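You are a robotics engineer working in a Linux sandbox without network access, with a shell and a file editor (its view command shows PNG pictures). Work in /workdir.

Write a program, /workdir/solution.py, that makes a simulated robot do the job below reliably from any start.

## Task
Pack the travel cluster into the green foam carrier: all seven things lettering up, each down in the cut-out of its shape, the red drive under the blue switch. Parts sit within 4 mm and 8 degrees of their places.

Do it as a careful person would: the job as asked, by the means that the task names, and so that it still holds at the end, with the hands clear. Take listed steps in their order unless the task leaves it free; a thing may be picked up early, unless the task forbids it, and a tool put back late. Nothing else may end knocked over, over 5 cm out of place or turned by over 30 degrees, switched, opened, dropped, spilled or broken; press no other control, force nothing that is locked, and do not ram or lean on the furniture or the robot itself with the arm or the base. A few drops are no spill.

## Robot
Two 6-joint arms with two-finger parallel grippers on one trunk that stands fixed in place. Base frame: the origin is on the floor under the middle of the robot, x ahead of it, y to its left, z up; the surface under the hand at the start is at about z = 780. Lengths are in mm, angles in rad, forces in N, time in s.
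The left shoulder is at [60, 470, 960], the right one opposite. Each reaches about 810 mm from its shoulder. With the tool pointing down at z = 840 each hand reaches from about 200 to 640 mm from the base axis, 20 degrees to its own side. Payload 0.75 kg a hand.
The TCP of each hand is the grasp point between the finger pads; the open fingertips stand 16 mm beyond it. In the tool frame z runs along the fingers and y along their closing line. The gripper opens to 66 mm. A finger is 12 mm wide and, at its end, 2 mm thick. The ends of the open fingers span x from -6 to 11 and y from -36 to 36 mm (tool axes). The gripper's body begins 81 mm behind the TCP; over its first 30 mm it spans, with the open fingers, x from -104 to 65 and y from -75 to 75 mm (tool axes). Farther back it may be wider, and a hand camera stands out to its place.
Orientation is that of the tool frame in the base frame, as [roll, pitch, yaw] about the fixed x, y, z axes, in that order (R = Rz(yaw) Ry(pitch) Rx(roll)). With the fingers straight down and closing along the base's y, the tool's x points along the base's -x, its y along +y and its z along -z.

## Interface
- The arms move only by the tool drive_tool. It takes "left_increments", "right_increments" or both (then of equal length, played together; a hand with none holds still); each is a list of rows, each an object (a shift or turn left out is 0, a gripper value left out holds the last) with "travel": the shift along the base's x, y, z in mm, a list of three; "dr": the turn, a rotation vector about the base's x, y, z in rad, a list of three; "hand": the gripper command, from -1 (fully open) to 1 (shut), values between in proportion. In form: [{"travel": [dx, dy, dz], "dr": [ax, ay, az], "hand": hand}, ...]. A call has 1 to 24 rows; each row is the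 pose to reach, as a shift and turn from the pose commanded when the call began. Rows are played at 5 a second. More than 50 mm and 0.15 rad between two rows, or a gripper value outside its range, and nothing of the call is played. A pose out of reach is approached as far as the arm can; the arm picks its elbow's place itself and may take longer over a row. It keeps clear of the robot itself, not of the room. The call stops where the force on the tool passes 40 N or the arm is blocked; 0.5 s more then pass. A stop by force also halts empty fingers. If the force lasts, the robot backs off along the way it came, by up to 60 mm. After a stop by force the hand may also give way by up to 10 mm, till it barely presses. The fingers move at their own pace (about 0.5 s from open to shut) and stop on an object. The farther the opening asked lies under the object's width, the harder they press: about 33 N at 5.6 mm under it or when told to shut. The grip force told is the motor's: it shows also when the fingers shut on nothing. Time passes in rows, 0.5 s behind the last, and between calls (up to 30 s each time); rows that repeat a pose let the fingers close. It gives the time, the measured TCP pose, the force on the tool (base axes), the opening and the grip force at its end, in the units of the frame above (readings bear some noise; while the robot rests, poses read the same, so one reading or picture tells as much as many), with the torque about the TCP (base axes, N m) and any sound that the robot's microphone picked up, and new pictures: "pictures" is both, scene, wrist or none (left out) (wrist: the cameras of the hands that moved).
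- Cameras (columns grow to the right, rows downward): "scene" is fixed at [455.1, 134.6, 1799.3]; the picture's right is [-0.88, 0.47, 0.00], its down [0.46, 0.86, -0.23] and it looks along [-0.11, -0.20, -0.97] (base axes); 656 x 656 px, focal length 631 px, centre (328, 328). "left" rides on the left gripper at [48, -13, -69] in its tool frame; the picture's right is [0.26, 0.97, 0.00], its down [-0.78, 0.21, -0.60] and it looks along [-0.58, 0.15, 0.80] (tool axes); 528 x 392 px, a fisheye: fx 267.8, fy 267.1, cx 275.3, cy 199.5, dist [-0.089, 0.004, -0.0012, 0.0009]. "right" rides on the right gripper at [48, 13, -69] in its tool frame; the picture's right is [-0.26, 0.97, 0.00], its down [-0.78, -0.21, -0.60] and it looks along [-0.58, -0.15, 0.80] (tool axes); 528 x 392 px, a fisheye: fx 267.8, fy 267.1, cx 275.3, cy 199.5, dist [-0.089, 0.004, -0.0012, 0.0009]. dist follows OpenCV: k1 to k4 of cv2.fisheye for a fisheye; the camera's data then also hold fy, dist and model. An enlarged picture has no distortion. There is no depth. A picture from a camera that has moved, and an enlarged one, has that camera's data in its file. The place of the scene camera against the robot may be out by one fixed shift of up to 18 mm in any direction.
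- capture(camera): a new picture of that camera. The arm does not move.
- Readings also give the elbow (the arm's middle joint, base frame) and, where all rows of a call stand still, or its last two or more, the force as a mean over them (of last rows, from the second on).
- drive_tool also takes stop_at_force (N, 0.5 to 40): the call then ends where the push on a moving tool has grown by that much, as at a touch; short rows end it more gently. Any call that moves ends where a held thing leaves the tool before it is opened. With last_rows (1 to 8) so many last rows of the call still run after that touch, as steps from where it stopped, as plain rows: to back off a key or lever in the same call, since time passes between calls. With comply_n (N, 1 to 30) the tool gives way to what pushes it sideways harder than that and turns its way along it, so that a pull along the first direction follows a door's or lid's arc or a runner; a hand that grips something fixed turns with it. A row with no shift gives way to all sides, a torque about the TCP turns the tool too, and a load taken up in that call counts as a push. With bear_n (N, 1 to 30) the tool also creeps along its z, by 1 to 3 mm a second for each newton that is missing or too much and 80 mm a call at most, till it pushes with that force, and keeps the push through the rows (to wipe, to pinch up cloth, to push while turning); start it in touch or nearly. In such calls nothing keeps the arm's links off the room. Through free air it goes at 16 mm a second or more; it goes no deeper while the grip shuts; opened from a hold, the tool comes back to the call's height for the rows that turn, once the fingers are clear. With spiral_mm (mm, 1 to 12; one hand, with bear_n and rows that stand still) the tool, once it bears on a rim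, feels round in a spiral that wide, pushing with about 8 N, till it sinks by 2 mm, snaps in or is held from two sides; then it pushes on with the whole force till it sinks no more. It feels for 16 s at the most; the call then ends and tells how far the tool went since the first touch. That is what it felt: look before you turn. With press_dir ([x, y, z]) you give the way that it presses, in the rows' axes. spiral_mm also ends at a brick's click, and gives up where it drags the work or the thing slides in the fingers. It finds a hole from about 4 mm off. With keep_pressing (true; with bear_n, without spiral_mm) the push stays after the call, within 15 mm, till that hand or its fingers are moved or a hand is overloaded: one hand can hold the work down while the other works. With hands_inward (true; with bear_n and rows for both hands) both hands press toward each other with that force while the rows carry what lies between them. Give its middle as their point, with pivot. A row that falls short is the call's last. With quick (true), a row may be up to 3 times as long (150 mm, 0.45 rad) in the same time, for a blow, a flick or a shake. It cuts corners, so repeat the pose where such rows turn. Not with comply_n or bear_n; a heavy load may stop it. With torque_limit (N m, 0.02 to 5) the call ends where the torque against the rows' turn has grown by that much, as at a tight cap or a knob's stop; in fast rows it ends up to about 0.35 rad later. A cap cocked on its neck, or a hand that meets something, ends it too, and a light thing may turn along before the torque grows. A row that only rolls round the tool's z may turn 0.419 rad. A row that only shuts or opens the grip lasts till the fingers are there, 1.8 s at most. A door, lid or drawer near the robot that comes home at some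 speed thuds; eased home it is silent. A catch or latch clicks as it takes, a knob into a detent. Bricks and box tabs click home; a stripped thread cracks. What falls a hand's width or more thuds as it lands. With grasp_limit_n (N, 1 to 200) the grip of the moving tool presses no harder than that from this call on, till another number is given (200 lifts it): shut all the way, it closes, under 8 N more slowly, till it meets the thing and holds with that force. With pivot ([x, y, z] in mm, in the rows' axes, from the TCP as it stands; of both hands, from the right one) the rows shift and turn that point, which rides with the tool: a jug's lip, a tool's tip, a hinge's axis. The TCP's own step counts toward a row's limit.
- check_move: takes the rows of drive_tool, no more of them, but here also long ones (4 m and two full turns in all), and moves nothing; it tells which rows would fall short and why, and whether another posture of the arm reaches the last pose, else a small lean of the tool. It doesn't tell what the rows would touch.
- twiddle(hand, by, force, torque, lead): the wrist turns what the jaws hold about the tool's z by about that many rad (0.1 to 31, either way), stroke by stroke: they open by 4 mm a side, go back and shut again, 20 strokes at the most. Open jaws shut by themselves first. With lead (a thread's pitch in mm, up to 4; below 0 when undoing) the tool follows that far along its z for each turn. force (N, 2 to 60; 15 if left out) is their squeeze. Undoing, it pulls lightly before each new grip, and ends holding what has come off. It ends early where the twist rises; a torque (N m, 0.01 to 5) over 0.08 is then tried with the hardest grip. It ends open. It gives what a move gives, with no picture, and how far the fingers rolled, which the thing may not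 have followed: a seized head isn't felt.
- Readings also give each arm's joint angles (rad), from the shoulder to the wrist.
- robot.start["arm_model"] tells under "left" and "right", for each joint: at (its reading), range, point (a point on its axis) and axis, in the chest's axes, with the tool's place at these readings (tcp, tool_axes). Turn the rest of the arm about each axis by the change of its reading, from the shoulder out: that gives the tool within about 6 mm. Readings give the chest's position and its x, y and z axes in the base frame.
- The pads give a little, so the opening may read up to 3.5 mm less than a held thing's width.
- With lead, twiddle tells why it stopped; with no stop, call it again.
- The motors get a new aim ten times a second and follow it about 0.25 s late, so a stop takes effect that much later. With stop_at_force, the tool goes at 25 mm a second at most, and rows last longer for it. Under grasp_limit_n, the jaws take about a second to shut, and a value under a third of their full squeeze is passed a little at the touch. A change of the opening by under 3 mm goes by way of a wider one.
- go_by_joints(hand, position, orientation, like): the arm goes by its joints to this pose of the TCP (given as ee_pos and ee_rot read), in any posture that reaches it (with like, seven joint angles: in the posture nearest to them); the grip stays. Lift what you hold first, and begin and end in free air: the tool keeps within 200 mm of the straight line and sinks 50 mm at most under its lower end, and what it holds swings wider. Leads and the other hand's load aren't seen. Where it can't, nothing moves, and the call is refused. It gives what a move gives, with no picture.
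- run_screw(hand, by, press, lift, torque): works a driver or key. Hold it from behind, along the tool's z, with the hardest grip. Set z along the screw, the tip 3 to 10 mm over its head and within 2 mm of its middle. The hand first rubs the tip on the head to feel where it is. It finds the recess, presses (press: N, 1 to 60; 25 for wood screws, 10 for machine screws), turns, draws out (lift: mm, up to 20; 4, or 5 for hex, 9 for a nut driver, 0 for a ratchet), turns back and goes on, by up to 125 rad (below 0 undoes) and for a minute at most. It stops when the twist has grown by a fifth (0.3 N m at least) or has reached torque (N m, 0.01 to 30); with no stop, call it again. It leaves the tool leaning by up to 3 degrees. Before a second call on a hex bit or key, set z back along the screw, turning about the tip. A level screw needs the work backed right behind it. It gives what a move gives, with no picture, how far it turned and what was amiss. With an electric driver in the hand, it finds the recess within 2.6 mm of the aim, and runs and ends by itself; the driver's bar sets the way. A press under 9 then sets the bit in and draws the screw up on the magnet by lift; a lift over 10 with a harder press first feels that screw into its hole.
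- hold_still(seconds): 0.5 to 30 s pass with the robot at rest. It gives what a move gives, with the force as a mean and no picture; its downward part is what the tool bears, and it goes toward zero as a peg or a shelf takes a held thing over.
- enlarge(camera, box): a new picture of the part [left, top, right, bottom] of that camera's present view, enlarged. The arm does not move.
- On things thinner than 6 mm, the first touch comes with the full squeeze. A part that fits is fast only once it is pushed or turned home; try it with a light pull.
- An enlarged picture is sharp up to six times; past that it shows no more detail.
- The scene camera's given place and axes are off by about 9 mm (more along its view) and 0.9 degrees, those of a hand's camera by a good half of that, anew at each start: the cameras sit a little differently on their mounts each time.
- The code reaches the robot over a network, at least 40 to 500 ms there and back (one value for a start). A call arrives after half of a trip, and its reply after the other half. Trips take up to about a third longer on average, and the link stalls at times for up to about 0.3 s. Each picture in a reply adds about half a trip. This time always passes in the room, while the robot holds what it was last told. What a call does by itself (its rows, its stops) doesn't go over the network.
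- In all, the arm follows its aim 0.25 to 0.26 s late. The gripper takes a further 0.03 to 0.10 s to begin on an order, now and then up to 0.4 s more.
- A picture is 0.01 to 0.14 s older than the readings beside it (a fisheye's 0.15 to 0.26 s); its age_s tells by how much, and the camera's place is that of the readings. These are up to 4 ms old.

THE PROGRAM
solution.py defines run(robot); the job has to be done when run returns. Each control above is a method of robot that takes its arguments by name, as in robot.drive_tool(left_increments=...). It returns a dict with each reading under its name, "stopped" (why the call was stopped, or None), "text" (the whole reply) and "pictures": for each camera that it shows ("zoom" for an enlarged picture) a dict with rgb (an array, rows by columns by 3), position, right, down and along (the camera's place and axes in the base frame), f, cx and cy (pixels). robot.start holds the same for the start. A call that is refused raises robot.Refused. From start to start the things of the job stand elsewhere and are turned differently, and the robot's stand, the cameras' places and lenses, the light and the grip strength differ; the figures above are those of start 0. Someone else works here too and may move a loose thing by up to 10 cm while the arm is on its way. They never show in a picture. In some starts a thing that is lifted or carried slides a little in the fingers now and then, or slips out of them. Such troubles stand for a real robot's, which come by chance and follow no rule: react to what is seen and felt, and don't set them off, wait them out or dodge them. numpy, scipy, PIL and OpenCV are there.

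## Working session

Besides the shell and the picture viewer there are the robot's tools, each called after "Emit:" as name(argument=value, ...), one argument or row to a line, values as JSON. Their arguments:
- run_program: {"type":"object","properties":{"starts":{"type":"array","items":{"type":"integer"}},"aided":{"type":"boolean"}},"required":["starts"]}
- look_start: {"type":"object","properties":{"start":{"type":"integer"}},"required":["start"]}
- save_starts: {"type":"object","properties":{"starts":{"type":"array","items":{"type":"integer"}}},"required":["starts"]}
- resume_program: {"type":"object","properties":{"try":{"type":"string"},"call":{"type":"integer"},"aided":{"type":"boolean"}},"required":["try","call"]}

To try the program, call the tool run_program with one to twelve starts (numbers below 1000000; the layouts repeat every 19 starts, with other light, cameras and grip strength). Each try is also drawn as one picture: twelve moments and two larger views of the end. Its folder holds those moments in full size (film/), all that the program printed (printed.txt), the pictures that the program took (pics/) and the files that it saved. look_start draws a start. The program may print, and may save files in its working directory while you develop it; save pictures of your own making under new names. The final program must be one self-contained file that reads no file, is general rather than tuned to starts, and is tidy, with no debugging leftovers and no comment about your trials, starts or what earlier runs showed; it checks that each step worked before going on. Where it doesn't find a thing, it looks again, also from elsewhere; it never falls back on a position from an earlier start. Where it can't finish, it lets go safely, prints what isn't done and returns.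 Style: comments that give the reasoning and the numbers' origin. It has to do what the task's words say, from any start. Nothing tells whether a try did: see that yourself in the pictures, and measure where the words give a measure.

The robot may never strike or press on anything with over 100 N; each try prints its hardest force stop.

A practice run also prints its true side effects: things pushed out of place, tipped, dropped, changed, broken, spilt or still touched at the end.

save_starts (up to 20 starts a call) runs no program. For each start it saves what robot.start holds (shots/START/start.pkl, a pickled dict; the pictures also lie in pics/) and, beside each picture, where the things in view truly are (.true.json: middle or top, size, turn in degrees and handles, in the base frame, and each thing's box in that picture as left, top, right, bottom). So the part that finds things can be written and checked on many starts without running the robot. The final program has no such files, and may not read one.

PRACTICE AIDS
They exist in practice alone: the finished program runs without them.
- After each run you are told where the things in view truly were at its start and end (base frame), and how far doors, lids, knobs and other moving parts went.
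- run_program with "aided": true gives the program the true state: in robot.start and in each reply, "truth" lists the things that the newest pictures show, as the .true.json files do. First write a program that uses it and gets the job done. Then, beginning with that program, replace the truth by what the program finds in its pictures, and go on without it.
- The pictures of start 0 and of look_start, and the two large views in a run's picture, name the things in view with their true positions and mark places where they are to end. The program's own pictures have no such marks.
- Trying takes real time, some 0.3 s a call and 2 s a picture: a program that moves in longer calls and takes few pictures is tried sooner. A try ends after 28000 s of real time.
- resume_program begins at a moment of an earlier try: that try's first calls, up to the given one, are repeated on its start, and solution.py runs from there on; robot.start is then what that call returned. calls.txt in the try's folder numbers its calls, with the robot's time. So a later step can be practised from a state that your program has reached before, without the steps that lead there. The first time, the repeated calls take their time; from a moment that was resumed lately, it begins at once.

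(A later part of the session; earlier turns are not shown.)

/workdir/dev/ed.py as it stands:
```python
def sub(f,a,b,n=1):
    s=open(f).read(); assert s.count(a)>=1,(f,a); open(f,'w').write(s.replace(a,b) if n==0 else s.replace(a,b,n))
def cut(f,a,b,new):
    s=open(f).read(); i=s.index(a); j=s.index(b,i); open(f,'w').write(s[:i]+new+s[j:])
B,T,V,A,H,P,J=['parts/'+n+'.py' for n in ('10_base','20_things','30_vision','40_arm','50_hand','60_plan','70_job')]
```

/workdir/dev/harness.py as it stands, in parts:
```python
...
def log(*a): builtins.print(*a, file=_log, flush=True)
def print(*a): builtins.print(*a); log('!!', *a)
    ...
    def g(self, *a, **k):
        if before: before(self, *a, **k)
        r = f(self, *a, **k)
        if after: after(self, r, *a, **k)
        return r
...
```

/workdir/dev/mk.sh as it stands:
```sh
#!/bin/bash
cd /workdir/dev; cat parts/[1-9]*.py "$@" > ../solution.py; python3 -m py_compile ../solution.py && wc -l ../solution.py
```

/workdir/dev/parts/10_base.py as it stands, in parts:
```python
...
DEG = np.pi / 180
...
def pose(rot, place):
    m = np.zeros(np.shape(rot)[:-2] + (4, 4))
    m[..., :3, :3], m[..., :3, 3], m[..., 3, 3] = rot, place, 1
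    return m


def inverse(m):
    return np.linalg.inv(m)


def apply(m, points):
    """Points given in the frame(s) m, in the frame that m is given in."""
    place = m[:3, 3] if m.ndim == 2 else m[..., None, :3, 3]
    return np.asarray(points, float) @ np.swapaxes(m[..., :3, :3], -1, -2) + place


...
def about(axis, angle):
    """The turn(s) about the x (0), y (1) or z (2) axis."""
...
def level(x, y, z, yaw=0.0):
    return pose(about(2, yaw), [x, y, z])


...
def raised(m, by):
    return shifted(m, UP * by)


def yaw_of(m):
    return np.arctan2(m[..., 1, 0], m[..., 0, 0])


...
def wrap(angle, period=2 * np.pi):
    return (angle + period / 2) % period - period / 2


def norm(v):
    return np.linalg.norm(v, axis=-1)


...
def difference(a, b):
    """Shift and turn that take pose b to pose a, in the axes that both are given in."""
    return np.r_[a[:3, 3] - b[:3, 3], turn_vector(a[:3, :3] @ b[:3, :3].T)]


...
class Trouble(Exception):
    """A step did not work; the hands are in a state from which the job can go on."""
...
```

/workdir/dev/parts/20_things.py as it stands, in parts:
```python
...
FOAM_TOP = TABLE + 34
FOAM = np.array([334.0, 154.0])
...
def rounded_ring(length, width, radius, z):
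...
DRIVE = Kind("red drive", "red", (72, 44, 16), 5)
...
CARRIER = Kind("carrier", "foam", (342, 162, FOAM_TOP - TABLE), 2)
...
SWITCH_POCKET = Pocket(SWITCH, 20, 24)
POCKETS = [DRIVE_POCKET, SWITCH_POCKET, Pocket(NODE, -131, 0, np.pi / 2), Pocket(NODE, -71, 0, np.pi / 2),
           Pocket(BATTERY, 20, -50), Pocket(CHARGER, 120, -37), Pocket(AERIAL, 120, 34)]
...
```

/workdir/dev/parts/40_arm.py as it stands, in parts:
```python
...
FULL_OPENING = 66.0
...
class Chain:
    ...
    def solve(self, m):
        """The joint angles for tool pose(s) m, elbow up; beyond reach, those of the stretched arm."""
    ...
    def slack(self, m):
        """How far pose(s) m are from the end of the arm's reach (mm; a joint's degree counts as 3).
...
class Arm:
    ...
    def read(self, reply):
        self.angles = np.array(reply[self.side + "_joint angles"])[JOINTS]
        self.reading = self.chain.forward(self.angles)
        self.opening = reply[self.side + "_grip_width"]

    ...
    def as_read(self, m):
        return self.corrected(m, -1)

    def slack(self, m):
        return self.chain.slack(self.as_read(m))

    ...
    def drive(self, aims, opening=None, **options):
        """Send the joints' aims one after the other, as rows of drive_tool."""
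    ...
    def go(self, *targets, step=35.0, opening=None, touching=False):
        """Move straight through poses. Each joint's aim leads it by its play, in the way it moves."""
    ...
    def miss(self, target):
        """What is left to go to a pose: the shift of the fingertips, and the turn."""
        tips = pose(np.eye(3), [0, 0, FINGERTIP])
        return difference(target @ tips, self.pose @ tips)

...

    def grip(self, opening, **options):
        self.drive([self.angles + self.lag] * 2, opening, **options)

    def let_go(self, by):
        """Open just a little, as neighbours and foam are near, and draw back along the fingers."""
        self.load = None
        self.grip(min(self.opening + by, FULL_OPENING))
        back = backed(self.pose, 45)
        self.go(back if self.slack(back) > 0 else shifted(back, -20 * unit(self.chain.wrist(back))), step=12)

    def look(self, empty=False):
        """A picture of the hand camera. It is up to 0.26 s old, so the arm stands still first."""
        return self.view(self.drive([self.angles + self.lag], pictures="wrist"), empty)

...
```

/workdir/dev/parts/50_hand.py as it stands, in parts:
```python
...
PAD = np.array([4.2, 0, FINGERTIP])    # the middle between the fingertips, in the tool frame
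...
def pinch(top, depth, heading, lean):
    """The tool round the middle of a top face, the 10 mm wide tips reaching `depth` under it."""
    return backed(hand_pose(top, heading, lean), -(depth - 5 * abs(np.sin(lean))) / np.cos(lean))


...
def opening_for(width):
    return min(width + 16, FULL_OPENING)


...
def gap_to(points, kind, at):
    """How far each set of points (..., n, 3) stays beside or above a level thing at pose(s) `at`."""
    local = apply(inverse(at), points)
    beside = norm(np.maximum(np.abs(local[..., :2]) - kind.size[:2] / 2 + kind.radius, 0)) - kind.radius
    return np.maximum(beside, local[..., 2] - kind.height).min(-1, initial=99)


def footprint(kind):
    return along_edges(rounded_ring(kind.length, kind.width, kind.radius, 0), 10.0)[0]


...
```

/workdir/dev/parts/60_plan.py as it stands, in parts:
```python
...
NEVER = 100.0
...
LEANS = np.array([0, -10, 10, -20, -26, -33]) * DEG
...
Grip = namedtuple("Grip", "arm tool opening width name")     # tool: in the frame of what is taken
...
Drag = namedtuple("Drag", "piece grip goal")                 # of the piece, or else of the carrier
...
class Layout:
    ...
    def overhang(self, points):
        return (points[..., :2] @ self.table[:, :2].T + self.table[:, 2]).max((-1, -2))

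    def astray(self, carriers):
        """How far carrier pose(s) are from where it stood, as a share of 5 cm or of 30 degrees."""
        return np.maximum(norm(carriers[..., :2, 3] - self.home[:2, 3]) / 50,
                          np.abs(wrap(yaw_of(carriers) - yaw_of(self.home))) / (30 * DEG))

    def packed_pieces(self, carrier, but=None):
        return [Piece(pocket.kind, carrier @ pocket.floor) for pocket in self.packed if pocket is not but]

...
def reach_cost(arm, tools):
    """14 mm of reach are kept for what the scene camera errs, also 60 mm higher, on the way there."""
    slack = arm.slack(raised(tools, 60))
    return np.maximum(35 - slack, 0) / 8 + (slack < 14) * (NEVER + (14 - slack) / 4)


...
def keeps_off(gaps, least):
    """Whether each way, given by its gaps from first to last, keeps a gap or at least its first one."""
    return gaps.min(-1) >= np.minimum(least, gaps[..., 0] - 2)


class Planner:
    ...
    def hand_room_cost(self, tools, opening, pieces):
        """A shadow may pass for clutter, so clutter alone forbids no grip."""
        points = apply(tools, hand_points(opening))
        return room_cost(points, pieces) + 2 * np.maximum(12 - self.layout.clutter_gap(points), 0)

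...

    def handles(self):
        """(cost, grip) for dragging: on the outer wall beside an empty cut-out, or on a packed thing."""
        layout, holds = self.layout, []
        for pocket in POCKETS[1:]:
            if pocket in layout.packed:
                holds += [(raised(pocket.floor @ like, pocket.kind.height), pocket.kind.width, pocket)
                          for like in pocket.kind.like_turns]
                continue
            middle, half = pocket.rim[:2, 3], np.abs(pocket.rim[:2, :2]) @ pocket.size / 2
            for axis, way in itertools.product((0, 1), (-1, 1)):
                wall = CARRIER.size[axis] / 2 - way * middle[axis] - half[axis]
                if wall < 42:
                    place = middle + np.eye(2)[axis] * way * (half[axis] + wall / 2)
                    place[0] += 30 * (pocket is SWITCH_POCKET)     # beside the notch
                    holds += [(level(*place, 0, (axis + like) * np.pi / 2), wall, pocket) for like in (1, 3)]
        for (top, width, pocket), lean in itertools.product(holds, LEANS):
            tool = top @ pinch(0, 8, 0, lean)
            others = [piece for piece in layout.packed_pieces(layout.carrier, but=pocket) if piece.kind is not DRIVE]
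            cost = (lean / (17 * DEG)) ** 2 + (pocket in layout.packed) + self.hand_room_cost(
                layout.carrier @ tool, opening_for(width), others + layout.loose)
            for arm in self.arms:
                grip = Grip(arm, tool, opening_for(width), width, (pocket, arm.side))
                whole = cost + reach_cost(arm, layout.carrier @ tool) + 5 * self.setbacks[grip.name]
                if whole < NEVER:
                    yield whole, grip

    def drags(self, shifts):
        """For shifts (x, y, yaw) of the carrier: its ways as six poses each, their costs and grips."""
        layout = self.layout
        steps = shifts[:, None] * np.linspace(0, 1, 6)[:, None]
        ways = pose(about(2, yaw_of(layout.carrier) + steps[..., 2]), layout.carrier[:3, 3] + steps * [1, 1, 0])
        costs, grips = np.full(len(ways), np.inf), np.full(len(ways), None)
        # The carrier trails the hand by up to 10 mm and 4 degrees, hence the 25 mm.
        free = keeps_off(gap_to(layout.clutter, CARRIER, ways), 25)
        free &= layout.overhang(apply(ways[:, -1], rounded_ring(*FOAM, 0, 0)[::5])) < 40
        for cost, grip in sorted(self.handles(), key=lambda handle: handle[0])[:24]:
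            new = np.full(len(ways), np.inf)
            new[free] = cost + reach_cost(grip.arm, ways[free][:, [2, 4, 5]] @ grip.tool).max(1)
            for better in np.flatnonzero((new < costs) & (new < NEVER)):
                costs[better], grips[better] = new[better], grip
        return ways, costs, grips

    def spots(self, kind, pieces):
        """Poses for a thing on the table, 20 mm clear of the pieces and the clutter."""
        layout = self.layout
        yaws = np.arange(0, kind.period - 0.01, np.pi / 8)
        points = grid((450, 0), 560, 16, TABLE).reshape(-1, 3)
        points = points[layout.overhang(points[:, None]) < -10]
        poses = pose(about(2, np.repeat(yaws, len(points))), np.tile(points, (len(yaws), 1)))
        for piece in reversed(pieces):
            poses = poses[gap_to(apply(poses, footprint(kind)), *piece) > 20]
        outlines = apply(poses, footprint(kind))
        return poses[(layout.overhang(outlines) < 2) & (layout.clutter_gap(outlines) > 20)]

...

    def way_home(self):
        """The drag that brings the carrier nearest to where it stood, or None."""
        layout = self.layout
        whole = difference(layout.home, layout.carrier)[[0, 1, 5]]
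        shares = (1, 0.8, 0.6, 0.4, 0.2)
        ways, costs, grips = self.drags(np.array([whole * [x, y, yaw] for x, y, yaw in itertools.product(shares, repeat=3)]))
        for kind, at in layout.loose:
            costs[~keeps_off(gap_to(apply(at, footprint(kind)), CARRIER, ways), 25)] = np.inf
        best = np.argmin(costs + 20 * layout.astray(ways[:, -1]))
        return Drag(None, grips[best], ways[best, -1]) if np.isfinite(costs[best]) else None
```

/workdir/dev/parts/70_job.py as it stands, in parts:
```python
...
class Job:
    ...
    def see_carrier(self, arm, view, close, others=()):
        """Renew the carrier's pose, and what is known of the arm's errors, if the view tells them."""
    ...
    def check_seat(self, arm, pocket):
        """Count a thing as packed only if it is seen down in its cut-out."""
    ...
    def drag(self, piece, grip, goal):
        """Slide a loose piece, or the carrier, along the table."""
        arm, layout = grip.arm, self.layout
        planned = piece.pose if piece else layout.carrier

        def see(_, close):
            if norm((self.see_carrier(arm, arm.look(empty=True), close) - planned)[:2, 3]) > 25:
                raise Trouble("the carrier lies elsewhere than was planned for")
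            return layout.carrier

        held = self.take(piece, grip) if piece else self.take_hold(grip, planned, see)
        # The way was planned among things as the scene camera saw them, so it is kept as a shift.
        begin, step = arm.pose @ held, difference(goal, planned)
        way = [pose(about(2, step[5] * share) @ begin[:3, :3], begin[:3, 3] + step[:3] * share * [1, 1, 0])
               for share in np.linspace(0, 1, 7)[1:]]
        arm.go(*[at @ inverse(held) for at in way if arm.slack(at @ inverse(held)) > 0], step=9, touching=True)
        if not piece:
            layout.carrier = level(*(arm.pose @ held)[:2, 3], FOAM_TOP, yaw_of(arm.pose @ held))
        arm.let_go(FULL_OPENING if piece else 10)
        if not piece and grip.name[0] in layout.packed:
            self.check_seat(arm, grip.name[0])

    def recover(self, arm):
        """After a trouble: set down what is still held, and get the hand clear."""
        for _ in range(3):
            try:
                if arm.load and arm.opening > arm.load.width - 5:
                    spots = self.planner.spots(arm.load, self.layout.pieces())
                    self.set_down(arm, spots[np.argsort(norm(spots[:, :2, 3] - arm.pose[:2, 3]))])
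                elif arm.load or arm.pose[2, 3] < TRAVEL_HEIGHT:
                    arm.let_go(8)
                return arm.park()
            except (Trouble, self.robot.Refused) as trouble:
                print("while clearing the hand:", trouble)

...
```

```bash
cd /workdir/dev; cat > e_drags.py <<'EOF'
import re,glob,sys,numpy as np
np.set_printoptions(precision=0,suppress=True,linewidth=200)
def nums(s): return [float(x) for x in re.findall(r'-?\d+\.?\d*',s)]
rows=[]
for f in sorted(sum([glob.glob(f'../runs/{p}/log.txt') for p in sys.argv[1:]],[])):
    L=open(f).read().split('\n'); last=None
    for i,l in enumerate(L):
        if l.startswith('  survey'):
            m=re.match(r'  survey carrier \[(.*?)\] (\S+) .* packed (\d+)',l); last=(np.array(nums(m[1])+[float(m[2])]),int(m[3]))
        if l.startswith('== drag carrier'):
            cmd=np.array(nums(l[l.index('['):l.index(']')])); side=l[l.index(']')+2:].split()[:3]
            j=i+1; gos=[]
            while j<len(L) and not L[j].startswith('  survey'):
                if L[j].startswith('    go'): gos.append(L[j])
                j+=1
            if j>=len(L): continue
            m=re.match(r'  survey carrier \[(.*?)\] (\S+) ',L[j]); new=np.array(nums(m[1])+[float(m[2])])
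            T=[k for k,g in enumerate(gos) if g.rstrip().endswith('T')]
            if not T: continue
            k=T[-1]; a=nums(gos[k-1]); b=nums(gos[k]); c=nums(gos[k+1])
            y=np.radians(last[0][2]); R=np.array([[np.cos(y),-np.sin(y)],[np.sin(y),np.cos(y)]])
            r=np.array(a[:2])-last[0][:2]-[4,5 if side[0]=='left' else -5]
            got=new-last[0]; got[2]=(got[2]+180)%360-180
            def need(s,c=189):
                th=np.radians(s[2]); ym=th/2; rm=np.array([[np.cos(ym),-np.sin(ym)],[np.sin(ym),np.cos(ym)]])@r
                return (c*c*th-(rm[0]*s[1]-rm[1]*s[0]))/np.sqrt(s[0]**2+s[1]**2+(c*th)**2+1e-9)
            print(f.split('/')[2][:11],side[0][0],side[2].rjust(3),'n',last[1],'r',R.T@r,'z',round(a[2]),'cmd',cmd,'got',got,'handmiss',np.array(b[3:9]),'open',b[9],'twist',round(cmd[2]-b[8]-got[2]),'need189',round(need(cmd)),'was',round(need(got)),'| need110',round(need(cmd,110)),'was',round(need(got,110)))
EOF
python3 e_drags.py '01[3-9]*'
```

```text
017_start38 l -20 n 5 r [  9. -79.] z 821 cmd [ -40. -120.  -45.] got [ -31. -102.  -35.] handmiss [-20. -15.   2.   0.  -1.  -5.] open 18.4 twist -5 need189 -140 was -132 | need110 -58 was -50
017_start38 l -10 n 7 r [14. 16.] z 833 cmd [34. 97. 33.] got [12. 78. 24.] handmiss [18. 23. -2. -1.  0.  6.] open 55.4 twist 2 need189 127 was 123 | need110 46 was 41
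017_start39 l -10 n 3 r [40. 60.] z 822 cmd [ -80. -140.  -15.] got [ -52. -118.  -13.] handmiss [-29. -29.   1.  -1.   1.  -3.] open 27.4 twist 1 need189 -54 was -51 | need110 -18 was -13
017_start39 r  10 n 3 r [ 19. -40.] z 834 cmd [-20. -60. -15.] got [-22. -53. -14.] handmiss [ 2. -7. -4. -0.  1. -1.] open 23.1 twist 0 need189 -97 was -99 | need110 -23 was -23
017_start39 l -26 n 7 r [11. 10.] z 832 cmd [ 77. 173.  27.] got [ 58. 149.  24.] handmiss [14. 26. -7.  1.  1.  3.] open 55.4 twist -1 need189 74 was 77 | need110 22 was 23
017_start40 l  -0 n 3 r [44. 58.] z 822 cmd [ -40. -100.    0.] got [-11. -68.   2.] handmiss [-27. -34.  -1.  -1.   1.  -2.] open 27.7 twist 0 need189 16 was 47 | need110 16 was 36
017_start40 l  -0 n 7 r [12. 13.] z 833 cmd [15. 65. -3.] got [-3. 44. -5.] handmiss [15. 21. -3.  1. -0.  2.] open 55.4 twist 0 need189 -35 was -77 | need110 -17 was -36
017_start41 l  -0 n 4 r [-69. -66.] z 822 cmd [-20.   0.  15.] got [-23.  -5.  12.] handmiss [-0.  0. -0. -1.  0.  2.] open 39.7 twist 1 need189 153 was 125 | need110 57 was 25
017_start41 r -10 n 5 r [52. 67.] z 822 cmd [ 0. 20.  0.] got [1. 4. 0.] handmiss [-4. 15.  1.  1. -1. -0.] open 27.5 twist 0 need189 -77 was -84 | need110 -77 was -84
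018_start42 l  10 n 1 r [43. 66.] z 823 cmd [-120.   20.    0.] got [-116.   29.    2.] handmiss [-1. -6. -1. -0. -1. -2.] open 27.7 twist 0 need189 -57 was -39 | need110 -57 was -47
018_start45 l  -0 n 2 r [-131.  -10.] z 833 cmd [-120.  -60.  -45.] got [-69. -32. -26.] handmiss [-10. -10.  -2.   1.  -1.  -8.] open 39.3 twist -11 need189 -226 was -222 | need110 -168 was -162
018_start46 l  -0 n 1 r [160. -28.] z 822 cmd [-40.  20.  30.] got [-37.   1.  21.] handmiss [-5. -5.  1. -1.  1.  4.] open 28.5 twist 5 need189 190 was 148 | need110 113 was 54
018_start47 r -26 n 2 r [ 10. -65.] z 821 cmd [-100.  -60.  -45.] got [-102.  -58.  -44.] handmiss [-1.  0. -2.  2.  1. -1.] open 17.5 twist 0 need189 -121 was -117 | need110 -29 was -26
018_start48 l  -0 n 2 r [49. 63.] z 822 cmd [-60. -60.   0.] got [-35. -32.  -5.] handmiss [-27. -25.   1.  -1.   1.  -1.] open 28.5 twist 5 need189 79 was 18 | need110 79 was 58
018_start48 l  -0 n 7 r [25. 19.] z 833 cmd [37. 32.  4.] got [14. 13.  2.] handmiss [22. 20. -0.  1. -0.  3.] open 55.5 twist 0 need189 20 was 16 | need110 -14 was -15
018_start49 r  -0 n 1 r [-165.   12.] z 822 cmd [-100.  -40.  -45.] got [-65. -12. -30.] handmiss [-11.   9.   1.   2.   1.  -4.] open 22.4 twist -11 need189 -216 was -192 | need110 -153 was -119
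018_start52 l -10 n 0 r [159. -39.] z 822 cmd [-100. -120.   45.] got [ -85. -105.   47.] handmiss [-14. -10.   2.  -2.   1.  -1.] open 27.7 twist -1 need189 13 was 37 | need110 -88 was -73
019_start61 l  -0 n 1 r [48. 67.] z 822 cmd [-120.   20.    0.] got [-116.   24.    1.] handmiss [-3. -2. -1.  0.  0. -2.] open 27.6 twist 0 need189 -61 was -51 | need110 -61 was -56
019_start61 l  -0 n 3 r [41. 67.] z 822 cmd [ -80. -100.   15.] got [-60. -81.  16.] handmiss [-19. -17.   0.  -1.   1.  -2.] open 27.8 twist 0 need189 -5 was 20 | need110 -52 was -42
019_start61 l  -0 n 6 r [17. 28.] z 833 cmd [-20. -60.   0.] got [ -0. -36.   2.] handmiss [-22. -21.   1.  -1.   1.  -2.] open 55.6 twist 0 need189 -32 was 9 | need110 -32 was -15
019_start61 l -10 n 7 r [112.  42.] z 833 cmd [181.  91. -20.] got [129.  55. -32.] handmiss [25. 42. -1.  2. -1.  4.] open 46.6 twist 7 need189 49 was -23 | need110 91 was 59
019_start61 l -10 n 7 r [120.  36.] z 833 cmd [52. 36. 12.] got [ 5.  3. -1.] handmiss [24. 40. -1.  0. -1.  5.] open 46.6 twist 8 need189 172 was -28 | need110 118 was 40
019_start61 l -10 n 7 r [119.  37.] z 833 cmd [47. 33. 12.] got [ 2.  3. -0.] handmiss [20. 36.  0.  1. -1.  3.] open 46.8 twist 10 need189 180 was -59 | need110 122 was -8
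019_start61 l -10 n 7 r [118.  37.] z 833 cmd [46. 30. 13.] got [ 2.  3. -0.] handmiss [17. 33.  1.  0. -0.  3.] open 46.8 twist 11 need189 186 was -23 | need110 126 was 17
019_start62 l  -0 n 2 r [157. -36.] z 822 cmd [-60. -80. -30.] got [ 1. -7. -1.] handmiss [ -7. -13.   0.  -1.  -1.  -8.] open 33.8 twist -21 need189 -247 was -199 | need110 -194 was -154
019_start62 l  -0 n 2 r [157. -36.] z 822 cmd [-40. -80. -30.] got [ 10. -24.  -7.] handmiss [-0. -7.  1. -0. -1. -5.] open 32.9 twist -18 need189 -244 was -197 | need110 -190 was -136
019_start62 r  -0 n 3 r [61. 68.] z 822 cmd [-60. -40. -45.] got [-50. -17. -25.] handmiss [-4.  3.  1.  1.  1. -4.] open 32.2 twist -17 need189 -190 was -162 | need110 -113 was -78
019_start62 r  -0 n 3 r [-129.   66.] z 822 cmd [-20.   0. -30.] got [-40.  -2. -21.] handmiss [-2.  4. -0.  1.  0. -4.] open 40.3 twist -5 need189 -157 was -92 | need110 -56 was 23
019_start62 l  -0 n 7 r [124.  34.] z 833 cmd [80. 50. 54.] got [ 30. -41.   5.] handmiss [ 6. -4.  1. -2. -0.  1.] open 46.8 twist 48 need189 218 was 53 | need110 154 was 13
019_start62 l  -0 n 7 r [123.  33.] z 833 cmd [49. 91. 49.] got [ 1. -1.  0.] handmiss [ 8. -2. -0. -2. -1.  1.] open 46.5 twist 48 need189 228 was 0 | need110 168 was 0
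019_start62 l  -0 n 7 r [123.  34.] z 833 cmd [48. 92. 49.] got [0. 0. 0.] handmiss [ 8. -2. -1. -2. -0.  1.] open 46.8 twist 48 need189 228 was 87 | need110 168 was 87
019_start62 l  -0 n 7 r [123.  33.] z 833 cmd [48. 92. 49.] got [-1.  1. -0.] handmiss [ 9. -2. -1. -2. -1.  1.] open 46.5 twist 47 need189 228 was -43 | need110 168 was -8
019_start64 l  -0 n 2 r [-133.   -5.] z 833 cmd [-120.  -40.  -45.] got [-76. -19. -29.] handmiss [-10.  -9.  -2.   1.  -1.  -7.] open 38.5 twist -9 need189 -226 was -219 | need110 -167 was -158
019_start64 l  10 n 3 r [ 24. -80.] z 823 cmd [-80.   0. -30.] got [-74.   9. -26.] handmiss [-9. -4. -1. -0. -1. -3.] open 17.5 twist -1 need189 -122 was -109 | need110 -31 was -19
019_start64 l  10 n 7 r [ 27. -56.] z 834 cmd [122.   9.  33.] got [101. -11.  28.] handmiss [24. 19.  2. -0. -0.  4.] open 23.4 twist 1 need189 96 was 93 | need110 16 was 11
019_start64 l  -0 n 7 r [-68.  -4.] z 833 cmd [51. 20. 27.] got [14. -7.  5.] handmiss [13.  5.  1. -1. -0.  9.] open 39.9 twist 14 need189 194 was 154 | need110 121 was 81
019_start64 l  -0 n 7 r [-128.   -4.] z 833 cmd [37. 27. 22.] got [-2. -0.  1.] handmiss [ 3. -6. -0. -2. -0.  9.] open 39.2 twist 12 need189 227 was 115 | need110 167 was 7
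019_start64 l  -0 n 7 r [-127.   -4.] z 833 cmd [38. 27. 22.] got [ 2. -2.  1.] handmiss [ 2. -6.  0. -2.  0.  9.] open 39.2 twist 12 need189 227 was 172 | need110 166 was 92
019_start65 l  -0 n 1 r [161. -26.] z 822 cmd [-20.  20.  45.] got [-16.  -7.  33.] handmiss [-0. -3.  1. -1.  1.  5.] open 29.1 twist 7 need189 206 was 173 | need110 138 was 83
019_start65 l  -0 n 7 r [ 29. -46.] z 833 cmd [ 18.   6. -34.] got [ 22.   2. -12.] handmiss [12. 10. -0.  1. -2. -3.] open 28.2 twist -19 need189 -178 was -143 | need110 -91 was -48
019_start66 r -26 n 2 r [ 11. -67.] z 821 cmd [-100.  -60.  -45.] got [-101.  -61.  -44.] handmiss [-3.  1. -2.  2.  1. -0.] open 17.4 twist 0 need189 -119 was -117 | need110 -27 was -26
019_start66 r -20 n 7 r [  7. -48.] z 832 cmd [83. 64. 44.] got [86. 68. 35.] handmiss [ 5. -1.  2. -1. -2.  3.] open 24.1 twist 6 need189 136 was 119 | need110 46 was 36
019_start68 r  -0 n 1 r [-165.   11.] z 822 cmd [-100.  -40.  -30.] got [-86. -22. -23.] handmiss [-5.  4. -0.  1.  1. -2.] open 20.4 twist -5 need189 -194 was -170 | need110 -131 was -105
019_start68 r -20 n 7 r [  4. -53.] z 832 cmd [90. 26. 24.] got [84. 31. 19.] handmiss [ 6. -6. -0. -1. -1.  1.] open 23.3 twist 3 need189 82 was 70 | need110 2 was -3
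019_start69 l  -0 n 4 r [123. -31.] z 833 cmd [-60.  20.  45.] got [-40.  -8.  29.] handmiss [-7. -5. -1. -2.  1.  6.] open 45.0 twist 11 need189 197 was 165 | need110 124 was 75
019_start69 l  -0 n 5 r [ 27. -44.] z 833 cmd [-20.  20.  30.] got [-17.   9.  10.] handmiss [-4. -5. -0. -1.  1.  5.] open 26.6 twist 15 need189 189 was 165 | need110 111 was 80
019_start69 l  -0 n 7 r [126. -30.] z 833 cmd [ 57.  -1. -39.] got [ 46.  20. -24.] handmiss [13. 12.  0.  1. -2. -5.] open 44.2 twist -10 need189 -180 was -148 | need110 -99 was -59
```

```bash
cd /workdir/dev; cat e_plan.py; cat load.py; cat til.py; time python3 e_plan.py "range(0,19)" 2>&1 | tail -25
```

```text
exec(open('/workdir/dev/load.py').read())
class FA(Arm):
    def __init__(s,r,side,rng,err):
        s.side=side; s.chain=Chain(r['arm_model'][side],pose(np.transpose(r["chest axes"]), r["chest position"]))
        s.turn_error=rng.normal(size=3)*err*DEG; s.height_error=0
def sim(s,seed=0,err=0,jit=0,verbose=True):
    rng=np.random.default_rng(seed); r=start(s); T=truth(s%19); L=Layout(); cl=[]
    for t in T:
        if 'yaw' not in t: continue
        at=level(*t['centre'][:2],TABLE,t['yaw']*DEG)
        if 'carrier' in t['name']: L.carrier=raised(at,34)
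        else:
            k=[v for k,v in KINDS.items() if k in t['name']]
            if k: L.loose.append(Piece(k[0],at))
            else: cl.append(apply(at,along_edges(rounded_ring(*t['size'][:2],1,0),8)[0]))
    L.clutter=np.vstack(cl+[np.c_[np.full(60,715),np.linspace(-400,0,60),np.full(60,TABLE)]]); L.note_start(); home=L.carrier
    if jit:
        i=rng.integers(7); p=L.loose[i]
        for _ in range(100):
            a=rng.uniform(0,6.28); q=shifted(p.pose@level(0,0,0,rng.normal()*.4),rng.uniform(30,100)*np.array([np.cos(a),np.sin(a),0]))
            o=apply(q,footprint(p.kind))
            if L.overhang(o)<20 and min(gap_to(o,*x) for x in L.pieces(but=p))>12 and L.clutter_gap(o)>12: L.loose[i]=Piece(p.kind,q); break
    P=Planner([FA(r,h,rng,err) for h in('left','right')],L); out=[]; t0=time.time(); nd=nr=0
    for n in range(25):
        if len(L.packed)==7: break
        st=P.next_step()
        if st is None: out.append('STUCK '+str([p.kind.name for p in L.loose])); break
        if isinstance(st,Drag) and st.piece:
            L.loose=[p for p in L.loose if p is not st.piece]+[Piece(st.piece.kind,st.goal)]
            out.append(f"PULL{st.grip.arm.side[0]}{difference(st.goal,st.piece.pose)[:2].round()}{(Rotation.from_matrix((st.grip.tool@np.diag([-1,1,-1,1]))[:3,:3]).as_euler('ZXY',degrees=True)).round()}")
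        elif isinstance(st,Drag):
            d=difference(st.goal,L.carrier)*U6; out.append(f"DRAG{st.grip.arm.side[0]}({d[0]:.0f},{d[1]:.0f},{d[5]:.0f};{tilt_of(st.grip.tool@np.diag([1,-1,-1,1]))/DEG:.0f})"); nd+=1
            L.carrier=shifted(st.goal@level(0,0,0,rng.normal()*2*DEG*(err>0)),np.r_[rng.normal(size=2)*5*(err>0),0])
        else:
            L.loose=[p for p in L.loose if p is not st.piece]; sn=[LEANS[st.grip.name[2]]/DEG,0]
            o=f"{st.piece.kind.name.split()[1][:2]}:{st.grip.arm.side[0]}{sn[0]:.0f}"+(f"/{sn[1]:.0f}" if sn[1] else '')
            if st.pocket: L.packed.append(st.pocket)
            else: L.loose.append(Piece(st.piece.kind,shifted(st.spot,np.r_[rng.normal(size=2)*4*(err>0),0]))); o+=f">({st.spot[0,3]:.0f},{st.spot[1,3]:.0f})"; P.set_downs[st.piece.kind]+=1; nr+=1
            out.append(o)
    for _ in range(3):
      if len(L.packed)==7 and L.astray(L.carrier)>0.8:
        st=P.way_home()
        if st is None: out.append('NOHOME')
        else: L.carrier=st.goal; out.append(f'home({L.astray(st.goal):.1f})')
    print(s,'OK ' if len(L.packed)==7 else 'BAD',f'd{nd} r{nr} {time.time()-t0:.0f}s',' '.join(out) if verbose or len(L.packed)<7 else out[-1],flush=True)
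if __name__=='__main__':
    a=sys.argv[1:]
    for s in eval(a[0]): sim(s,*[eval(x) for x in a[1:]])
import glob,pickle,json,time,sys
exec(''.join(open(f).read() for f in sorted(glob.glob('/workdir/dev/parts/[1-9]*.py'))))
np.set_printoptions(precision=2,suppress=True,linewidth=200)
U6=np.array([1,1,1,57.3,57.3,57.3])
PAL=np.array([(120,80,40),(120,200,120),(255,255,255),(0,0,0),(0,0,255),(255,0,0),(255,140,0),(255,255,0)],np.uint8)
def start(s): return pickle.load(open(f'/workdir/shots/{s}/start.pkl','rb'))
def truth(s,c='scene'): return json.load(open(f'/workdir/shots/{s}/pics/000_{c}.true.json'))['things']
def tile(ims,n,path='/tmp/a.png'):
    ims=list(ims)
    while len(ims)%n: ims.append(ims[0]*0)
    cv2.imwrite(path,np.vstack([np.hstack(ims[i:i+n]) for i in range(0,len(ims),n)])[...,::-1])
def dots(im,uv,c=(255,0,255),k=1):
    for p in uv:
        x,y=int(round((p[0]+.5)*k-.5)),int(round((p[1]+.5)*k-.5))
        if 0<=x<im.shape[1] and 0<=y<im.shape[0]: im[y,x]=c
def ee(r,h): return pose(Rotation.from_euler('xyz',r[h+'_ee_rot']).as_matrix(),r[h+'_ee_pos'])
KINDS={'drive':DRIVE,'switch':SWITCH,'node':NODE,'battery':BATTERY,'charger':CHARGER,'aerial':AERIAL}
import sys, cv2, numpy as np
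# usage: til.py cols scale files...
cols=int(sys.argv[1]); sc=float(sys.argv[2]); ims=[]
for f in sys.argv[3:]:
    im=cv2.imread(f); im=cv2.resize(im,None,fx=sc,fy=sc,interpolation=cv2.INTER_CUBIC if sc>1 else cv2.INTER_AREA)
    cv2.putText(im,f.split('/')[-1][:-4],(4,14),0,0.5,(255,255,255),1); ims.append(im)
h=max(i.shape[0] for i in ims); w=max(i.shape[1] for i in ims)
ims=[np.pad(i,((0,h-i.shape[0]),(0,w-i.shape[1]),(0,0))) for i in ims]
while len(ims)%cols: ims.append(ims[0]*0)
cv2.imwrite('/tmp/a.png',np.vstack([np.hstack(ims[i:i+cols]) for i in range(0,len(ims),cols)]))
0 OK  d1 r1 6s no:l0 ae:l-20 no:r-26 dr:r0>(322,-32) dr:l0 sw:l0 DRAGl(-60,-100,-45;20) ba:r0 ch:r0 home(0.0)
1 OK  d1 r1 7s no:l0 ba:l-20 no:r-26 ae:r-10>(434,-32) ae:l-20 DRAGl(-80,-140,-15;10) dr:r-10 sw:l-10 ch:r-20 home(0.0)
2 OK  d1 r3 9s no:l0 dr:r0>(306,-32) dr:l0 sw:l0 ba:r0>(354,-48) ba:l-10 ae:r-20>(370,-64) ae:l-20 DRAGl(-20,-20,15;0) no:r-10 ch:l-26
3 OK  d1 r1 6s no:l0 ba:r0 ae:r0 DRAGl(-20,0,15;0) dr:r-10 no:r-10 sw:l-26 ch:r-33>(562,-224) ch:r0
4 OK  d2 r1 8s ae:l-10 DRAGl(-100,40,15;10) no:l-10 ch:r-10>(338,32) ch:l0 DRAGl(-80,-100,0;0) no:r-10 dr:r-20 sw:l0 ba:r-26 home(0.0)
5 OK  d1 r1 5s ae:r-10 ba:l-20 DRAGl(-60,-80,-30;0) dr:r0 no:r10 ch:r-20 sw:l-20 no:l-20>(290,-112) no:r10 home(0.0)
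6 OK  d0 r2 7s dr:l0 sw:l0 no:l0 ba:l-10 no:l10 ch:r0>(338,-16) ch:l0 ae:r0>(306,-32) ae:l0
7 OK  d1 r2 9s no:l0 no:r0>(354,0) no:l0 dr:r0>(386,-240) DRAGl(-120,-60,-45;0) ba:r0 ch:r0 ae:r0 dr:r-10 sw:l-20 home(0.9) home(0.2)
8 OK  d1 r1 6s ba:r0>(354,-48) ba:l-10 DRAGl(-40,20,30;0) ae:r0 no:l-10 ch:r-20 no:l-26 dr:r-20 sw:l0 home(0.0)
9 OK  d1 r1 8s no:r-10 no:l-10 dr:r0>(514,-320) DRAGr(-80,-80,-30;26) ba:r0 ch:r0 dr:r-10 ae:r-20 sw:l-26 home(0.0)
10 OK  d1 r1 4s no:l0 ch:r-10 DRAGl(-60,-60,0;0) ae:r0 ba:r-10 dr:r-10 sw:l0 no:r-26>(466,48) no:l-10 home(0.0)
11 OK  d1 r1 6s no:r-10 DRAGr(-100,-40,-30;0) ba:r0 dr:r0 ch:r0 ae:r-20 no:l-20 sw:l0>(370,96) sw:r-20 home(0.8)
12 OK  d1 r3 8s dr:l-26 sw:l-26 ch:r-10>(402,-16) ch:l-10 ba:r0>(402,-48) ba:l-20 DRAGl(-60,20,45;0) no:l-10 ae:r-33 no:r0>(402,-64) no:l-20 home(0.0)
13 OK  d0 r0 3s PULLl[-76.  93.][ -0. -12.  38.] no:l0 ch:r0 ae:r-10 no:l-10 ba:r-10 dr:r-20 sw:l-10
14 OK  d1 r2 7s DRAGl(-100,-120,45;10) dr:r0 ch:r0 ae:r0 no:r-10 ba:r-10 sw:l0>(402,48) sw:r-20 no:l0>(402,48) no:r-20 home(1.2) NOHOME NOHOME
15 OK  d1 r0 4s no:l0 ba:r0 ch:r0 ae:r0 dr:r-10 DRAGl(-40,0,15;0) no:r-20 sw:l-20
16 OK  d1 r0 5s DRAGr(-140,-80,-30;0) no:r0 ba:r0 no:l0 dr:r0 ch:r-10 sw:l-20 ae:r-20 home(0.0)
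17 OK  d1 r4 9s PULLr[-90.  79.][150.  12.  30.] no:l0 dr:l-20 sw:l-20 DRAGl(-60,140,45;0) ba:r0>(370,0) ba:l0 ae:r0>(370,0) ae:l0 ch:r0>(370,-32) ch:l-10 no:l-33>(418,48) no:l0 home(0.5)
18 OK  d1 r0 5s no:r0 ba:r0 dr:r-10 DRAGr(-20,20,-15;0) no:l10 ch:r-10 sw:l-20 ae:r-26
real	2m0.670s
user	1m58.219s
sys	0m2.513s
```

View /workdir/runs/019_start61/film.png

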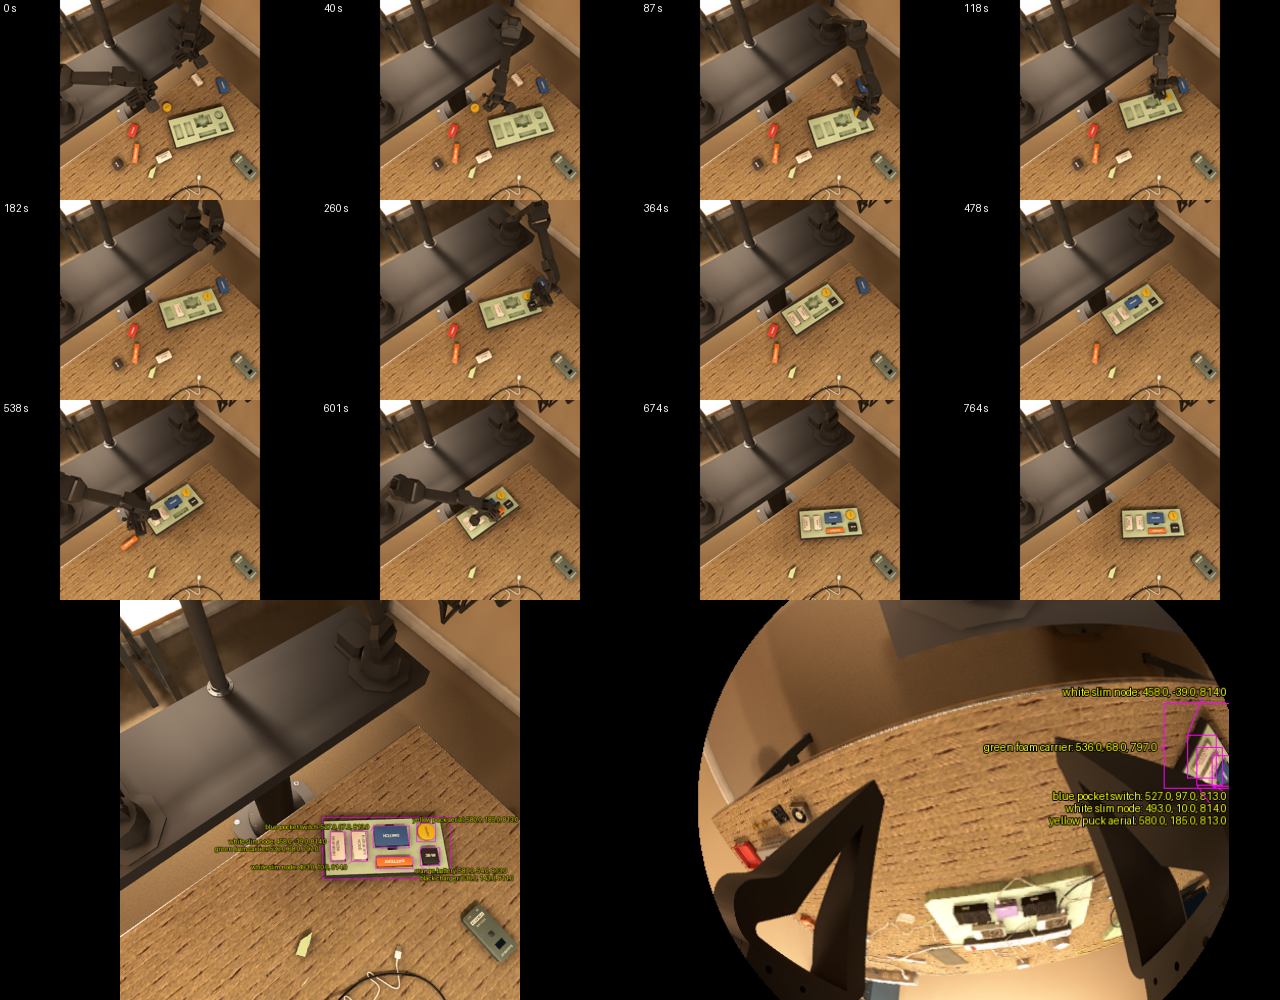

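```bash
cd /workdir/dev; cp -r parts parts_019; cat > /tmp/e1.py <<'EOF'
exec(open('ed.py').read())
cut(P,'    def handles(self):','    def spots(self','''    def handles(self):
        """(cost, grip) for dragging: on the outer wall beside an empty cut-out, or on a packed thing."""
        layout, holds = self.layout, []
        for pocket in POCKETS[1:]:
            if pocket in layout.packed:
                holds += [(raised(pocket.floor @ like, pocket.kind.height), pocket.kind.width, pocket)
                          for like in pocket.kind.like_turns if not pocket.kind.round]     # that one would spin
                continue
            middle, half = pocket.rim[:2, 3], np.abs(pocket.rim[:2, :2]) @ pocket.size / 2
            for axis, way in itertools.product((0, 1), (-1, 1)):
                wall = CARRIER.size[axis] / 2 - way * middle[axis] - half[axis]
                if wall < 42:
                    place = middle + np.eye(2)[axis] * way * (half[axis] + wall / 2)
                    place[0] += 30 * (pocket is SWITCH_POCKET)     # beside the notch
                    holds += [(level(*place, 0, (axis + like) * np.pi / 2), wall, pocket) for like in (1, 3)]
        for (top, width, pocket), lean in itertools.product(holds, LEANS):
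            tool = top @ pinch(0, 8, 0, lean)
            others = [piece for piece in layout.packed_pieces(layout.carrier, but=pocket) if piece.kind is not DRIVE]
            cost = (lean / (17 * DEG)) ** 2 + (pocket in layout.packed) + self.hand_room_cost(
                layout.carrier @ tool, opening_for(width), others + layout.loose)
            for arm in self.arms:
                grip = Grip(arm, tool, opening_for(width), width, (pocket, arm.side))
                whole = cost + reach_cost(arm, layout.carrier @ tool) + 5 * self.setbacks[grip.name]
                if whole < NEVER:
                    yield whole, grip

    def twist_costs(self, grip, shifts, halfway):
        """The costs of the torque that a grip has to pass on for these shifts of the carrier.

        Friction acts at the carrier's corners. As a lever of the whole friction force, the fingers
        held up to 190 mm with an empty carrier, and 9 mm less for each thing in it."""
        corner = norm(CARRIER.size[:2]) / 2
        lever = halfway[:, :2, :2] @ apply(grip.tool, PAD)[:2]
        torque = corner ** 2 * shifts[:, 2] - lever[:, 0] * shifts[:, 1] + lever[:, 1] * shifts[:, 0]
        share = np.abs(torque) / (norm(shifts * [1, 1, corner]) + 1) / (190 - 9 * len(self.layout.packed))
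        return 3 * share ** 4 + NEVER * (share > 1.1)

    def drags(self, shifts):
        """For shifts (x, y, yaw) of the carrier: its ways as seven poses each, their costs and grips."""
        layout = self.layout
        steps = shifts[:, None] * np.linspace(0, 1, 7)[:, None]
        ways = pose(about(2, yaw_of(layout.carrier) + steps[..., 2]), layout.carrier[:3, 3] + steps * [1, 1, 0])
        costs, grips = np.full(len(ways), np.inf), np.full(len(ways), None)
        # The carrier trails the hand by up to 10 mm and 4 degrees, hence the 25 mm.
        free = keeps_off(gap_to(layout.clutter, CARRIER, ways), 25)
        free &= layout.overhang(apply(ways[:, -1], rounded_ring(*FOAM, 0, 0)[::5])) < 40
        for cost, grip in sorted(self.handles(), key=lambda handle: handle[0]):
            new = cost + self.twist_costs(grip, shifts, ways[:, 3])
            some = free & (new < np.minimum(costs, NEVER))
            new[some] += reach_cost(grip.arm, ways[some, 2::2] @ grip.tool).max(1)
            for better in np.flatnonzero(some & (new < np.minimum(costs, NEVER))):
                costs[better], grips[better] = new[better], grip
        return ways, costs, grips

''')
s=open(P).read(); i=s.index('    def way_home(self):')
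open(P,'w').write(s[:i]+'''    def way_home(self):
        """A drag that brings the carrier clearly nearer to where it stood, or None."""
        layout = self.layout
        whole = difference(layout.home, layout.carrier)[[0, 1, 5]]
        asides = np.array(list(itertools.product(range(-60, 61, 20), repeat=2)))
        shifts = np.vstack([np.c_[whole[:2] * share + asides, np.full(len(asides), whole[2] * turned)]
                            for share in (1, 0.5) for turned in (1, 0.75, 0.5, 0.25, 0)])
        ways, costs, grips = self.drags(shifts)
        for kind, at in layout.loose:
            costs[~keeps_off(gap_to(apply(at, footprint(kind)), CARRIER, ways), 25)] = np.inf
        left = layout.astray(ways[:, -1])
        costs[left > layout.astray(layout.carrier) - 0.15] = np.inf
        best = np.argmin(costs + 15 * left)
        return Drag(None, grips[best], ways[best, -1]) if np.isfinite(costs[best]) else None
''')
sub(P,'''        return np.maximum(norm(carriers[..., :2, 3] - self.home[:2, 3]) / 50,
                          np.abs(wrap(yaw_of(carriers) - yaw_of(self.home))) / (30 * DEG))''',
'''        return np.hypot(norm(carriers[..., :2, 3] - self.home[:2, 3]) / 50,
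                        wrap(yaw_of(carriers) - yaw_of(self.home)) / (30 * DEG))''')
EOF
python3 /tmp/e1.py; (python3 e_plan.py "range(0,10)" > /tmp/p1.txt 2>&1 & python3 e_plan.py "range(10,19)" > /tmp/p2.txt 2>&1; wait); cat /tmp/p1.txt /tmp/p2.txt
```

```text
0 OK  d1 r1 7s no:l0 ae:l-20 no:r-26 dr:r0>(322,-32) dr:l0 sw:l0 DRAGl(-60,-100,-45;20) ba:r0 ch:r0 home(0.0)
1 OK  d1 r1 8s no:l0 ba:l-20 no:r-26 ae:r-10>(434,-32) ae:l-20 DRAGl(-80,-140,-15;10) dr:r-10 sw:l-10 ch:r-20 home(0.0)
2 OK  d1 r3 9s no:l0 dr:r0>(306,-32) dr:l0 sw:l0 ba:r0>(354,-48) ba:l-10 ae:r-20>(370,-64) ae:l-20 DRAGl(-20,-20,15;0) no:r-10 ch:l-26
3 OK  d1 r1 6s no:l0 ba:r0 ae:r0 DRAGl(-20,0,15;0) dr:r-10 no:r-10 sw:l-26 ch:r-33>(562,-224) ch:r0
4 OK  d1 r3 9s ae:l-10 DRAGl(-100,40,15;10) no:l-10 ch:r-10>(338,32) ch:l0 no:r-26 ba:r0>(338,-48) ba:l10 dr:r0>(354,-80) dr:l-20 sw:l0 home(0.2)
5 OK  d1 r1 6s ae:r-10 ba:l-20 DRAGr(-60,-80,-15;10) dr:r0 ch:r10 no:r-10 sw:l-20 no:l-26>(274,-144) no:r-10 home(0.0)
6 OK  d0 r2 7s dr:l0 sw:l0 no:l0 ba:l-10 no:l10 ch:r0>(338,-16) ch:l0 ae:r0>(306,-32) ae:l0
7 OK  d1 r2 9s no:l0 no:r0>(354,0) no:l0 dr:r0>(386,-240) DRAGl(-120,-40,-45;0) ch:r0 ba:r0 ae:r0 dr:r-20 sw:l-10 home(0.8)
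8 OK  d1 r1 5s ba:r0>(354,-48) ba:l-10 DRAGl(-40,20,30;0) ae:r0 no:l-10 ch:r-20 no:l-26 dr:r-20 sw:l0 home(0.5)
9 OK  d1 r0 8s no:l0 DRAGl(-100,-20,0;0) no:r0 ba:r0 dr:r-20 sw:l-10 ch:r-26 ae:r-33 home(0.0)
10 OK  d1 r1 5s no:l0 ch:r-10 DRAGl(-60,-60,0;0) ae:r0 ba:r-10 dr:r-10 sw:l0 no:r-26>(466,48) no:l-10 home(0.0)
11 OK  d1 r1 7s no:r-10 DRAGr(-100,-40,-30;0) ba:r0 dr:r0 ch:r0 ae:r-20 no:l-20 sw:l0>(370,96) sw:r-20 home(0.6)
12 OK  d1 r3 10s dr:l-26 sw:l-26 ch:r-10>(402,-16) ch:l-10 ba:r0>(402,-48) ba:l-20 DRAGl(-60,20,45;20) no:l-10 ae:r-33 no:r0>(402,-64) no:l-20 home(0.5)
13 OK  d0 r0 3s PULLl[-76.  93.][ -0. -12.  38.] no:l0 ch:r0 ae:r-10 no:l-10 ba:r-10 dr:r-20 sw:l-10
14 OK  d1 r2 7s DRAGl(-100,-120,45;10) dr:r0 ch:r0 ae:r0 no:r-10 ba:r-10 sw:l0>(402,48) sw:r-20 no:l0>(402,48) no:r-20 home(0.9) NOHOME NOHOME
15 OK  d1 r0 4s no:l0 ba:r0 ch:r0 ae:r0 DRAGl(-60,-20,15;0) dr:r0 no:r-10 sw:l-20 home(0.0)
16 OK  d1 r0 5s DRAGr(-140,-80,-30;0) no:r0 ba:r0 no:l0 dr:r0 ch:r-10 sw:l-20 ae:r-20 home(0.0)
17 OK  d1 r4 9s PULLr[-90.  79.][150.  12.  30.] no:l0 DRAGl(-60,80,-15;0) dr:l-10 sw:l0 ba:r0>(370,-32) ba:l-10 ae:r0>(386,-64) ae:l-20 ch:r0>(434,-64) ch:l-26 no:l-33>(450,64) no:l0 home(0.0)
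18 OK  d1 r0 5s no:r0 ba:r0 dr:r-10 DRAGr(-20,20,-15;0) no:l10 ch:r-10 sw:l-20 ae:r-26
```

```bash
cd /workdir/dev; cat > /tmp/e2.py <<'EOF'
exec(open('ed.py').read())
sub(A,'''    def grip(self, opening, **options):''','''    def haul(self, *targets):
        """Move through poses against friction, under which the soft joints trail by up to 45 mm."""
        self.go(*targets, step=9, touching=True)
        for _ in range(2):
            if norm(self.miss(targets[-1])[:2]) > 7:
                missing = wrap(self.chain.solve(self.as_read(targets[-1])) - self.angles)
                self.drive([self.angles + self.lag + missing * share for share in np.linspace(0, 1, 7)[1:]])
        self.go(self.pose)     # the pull ends before the fingers open

    def grip(self, opening, **options):''')
cut(J,'''        arm.go(*[at @ inverse(held) for at in way''','''    def recover''','''        arm.haul(arm.pose, *[at @ inverse(held) for at in way if arm.slack(at @ inverse(held)) > 0])
        end = arm.pose @ held
        arm.let_go(FULL_OPENING if piece else 10)
        if not piece:
            layout.carrier = level(*end[:2, 3], FOAM_TOP, yaw_of(end))
            off = difference(self.see_carrier(arm, arm.look(empty=True), False), way[-1])
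            if grip.name[0] in layout.packed:
                self.check_seat(arm, grip.name[0])
            if norm(off[:2]) > 25 or abs(off[5]) > 12 * DEG:
                raise Trouble("the carrier has not followed the hand")

''')
EOF
python3 /tmp/e2.py; ./mk.sh harness.py
```

```text
1727 ../solution.py
```

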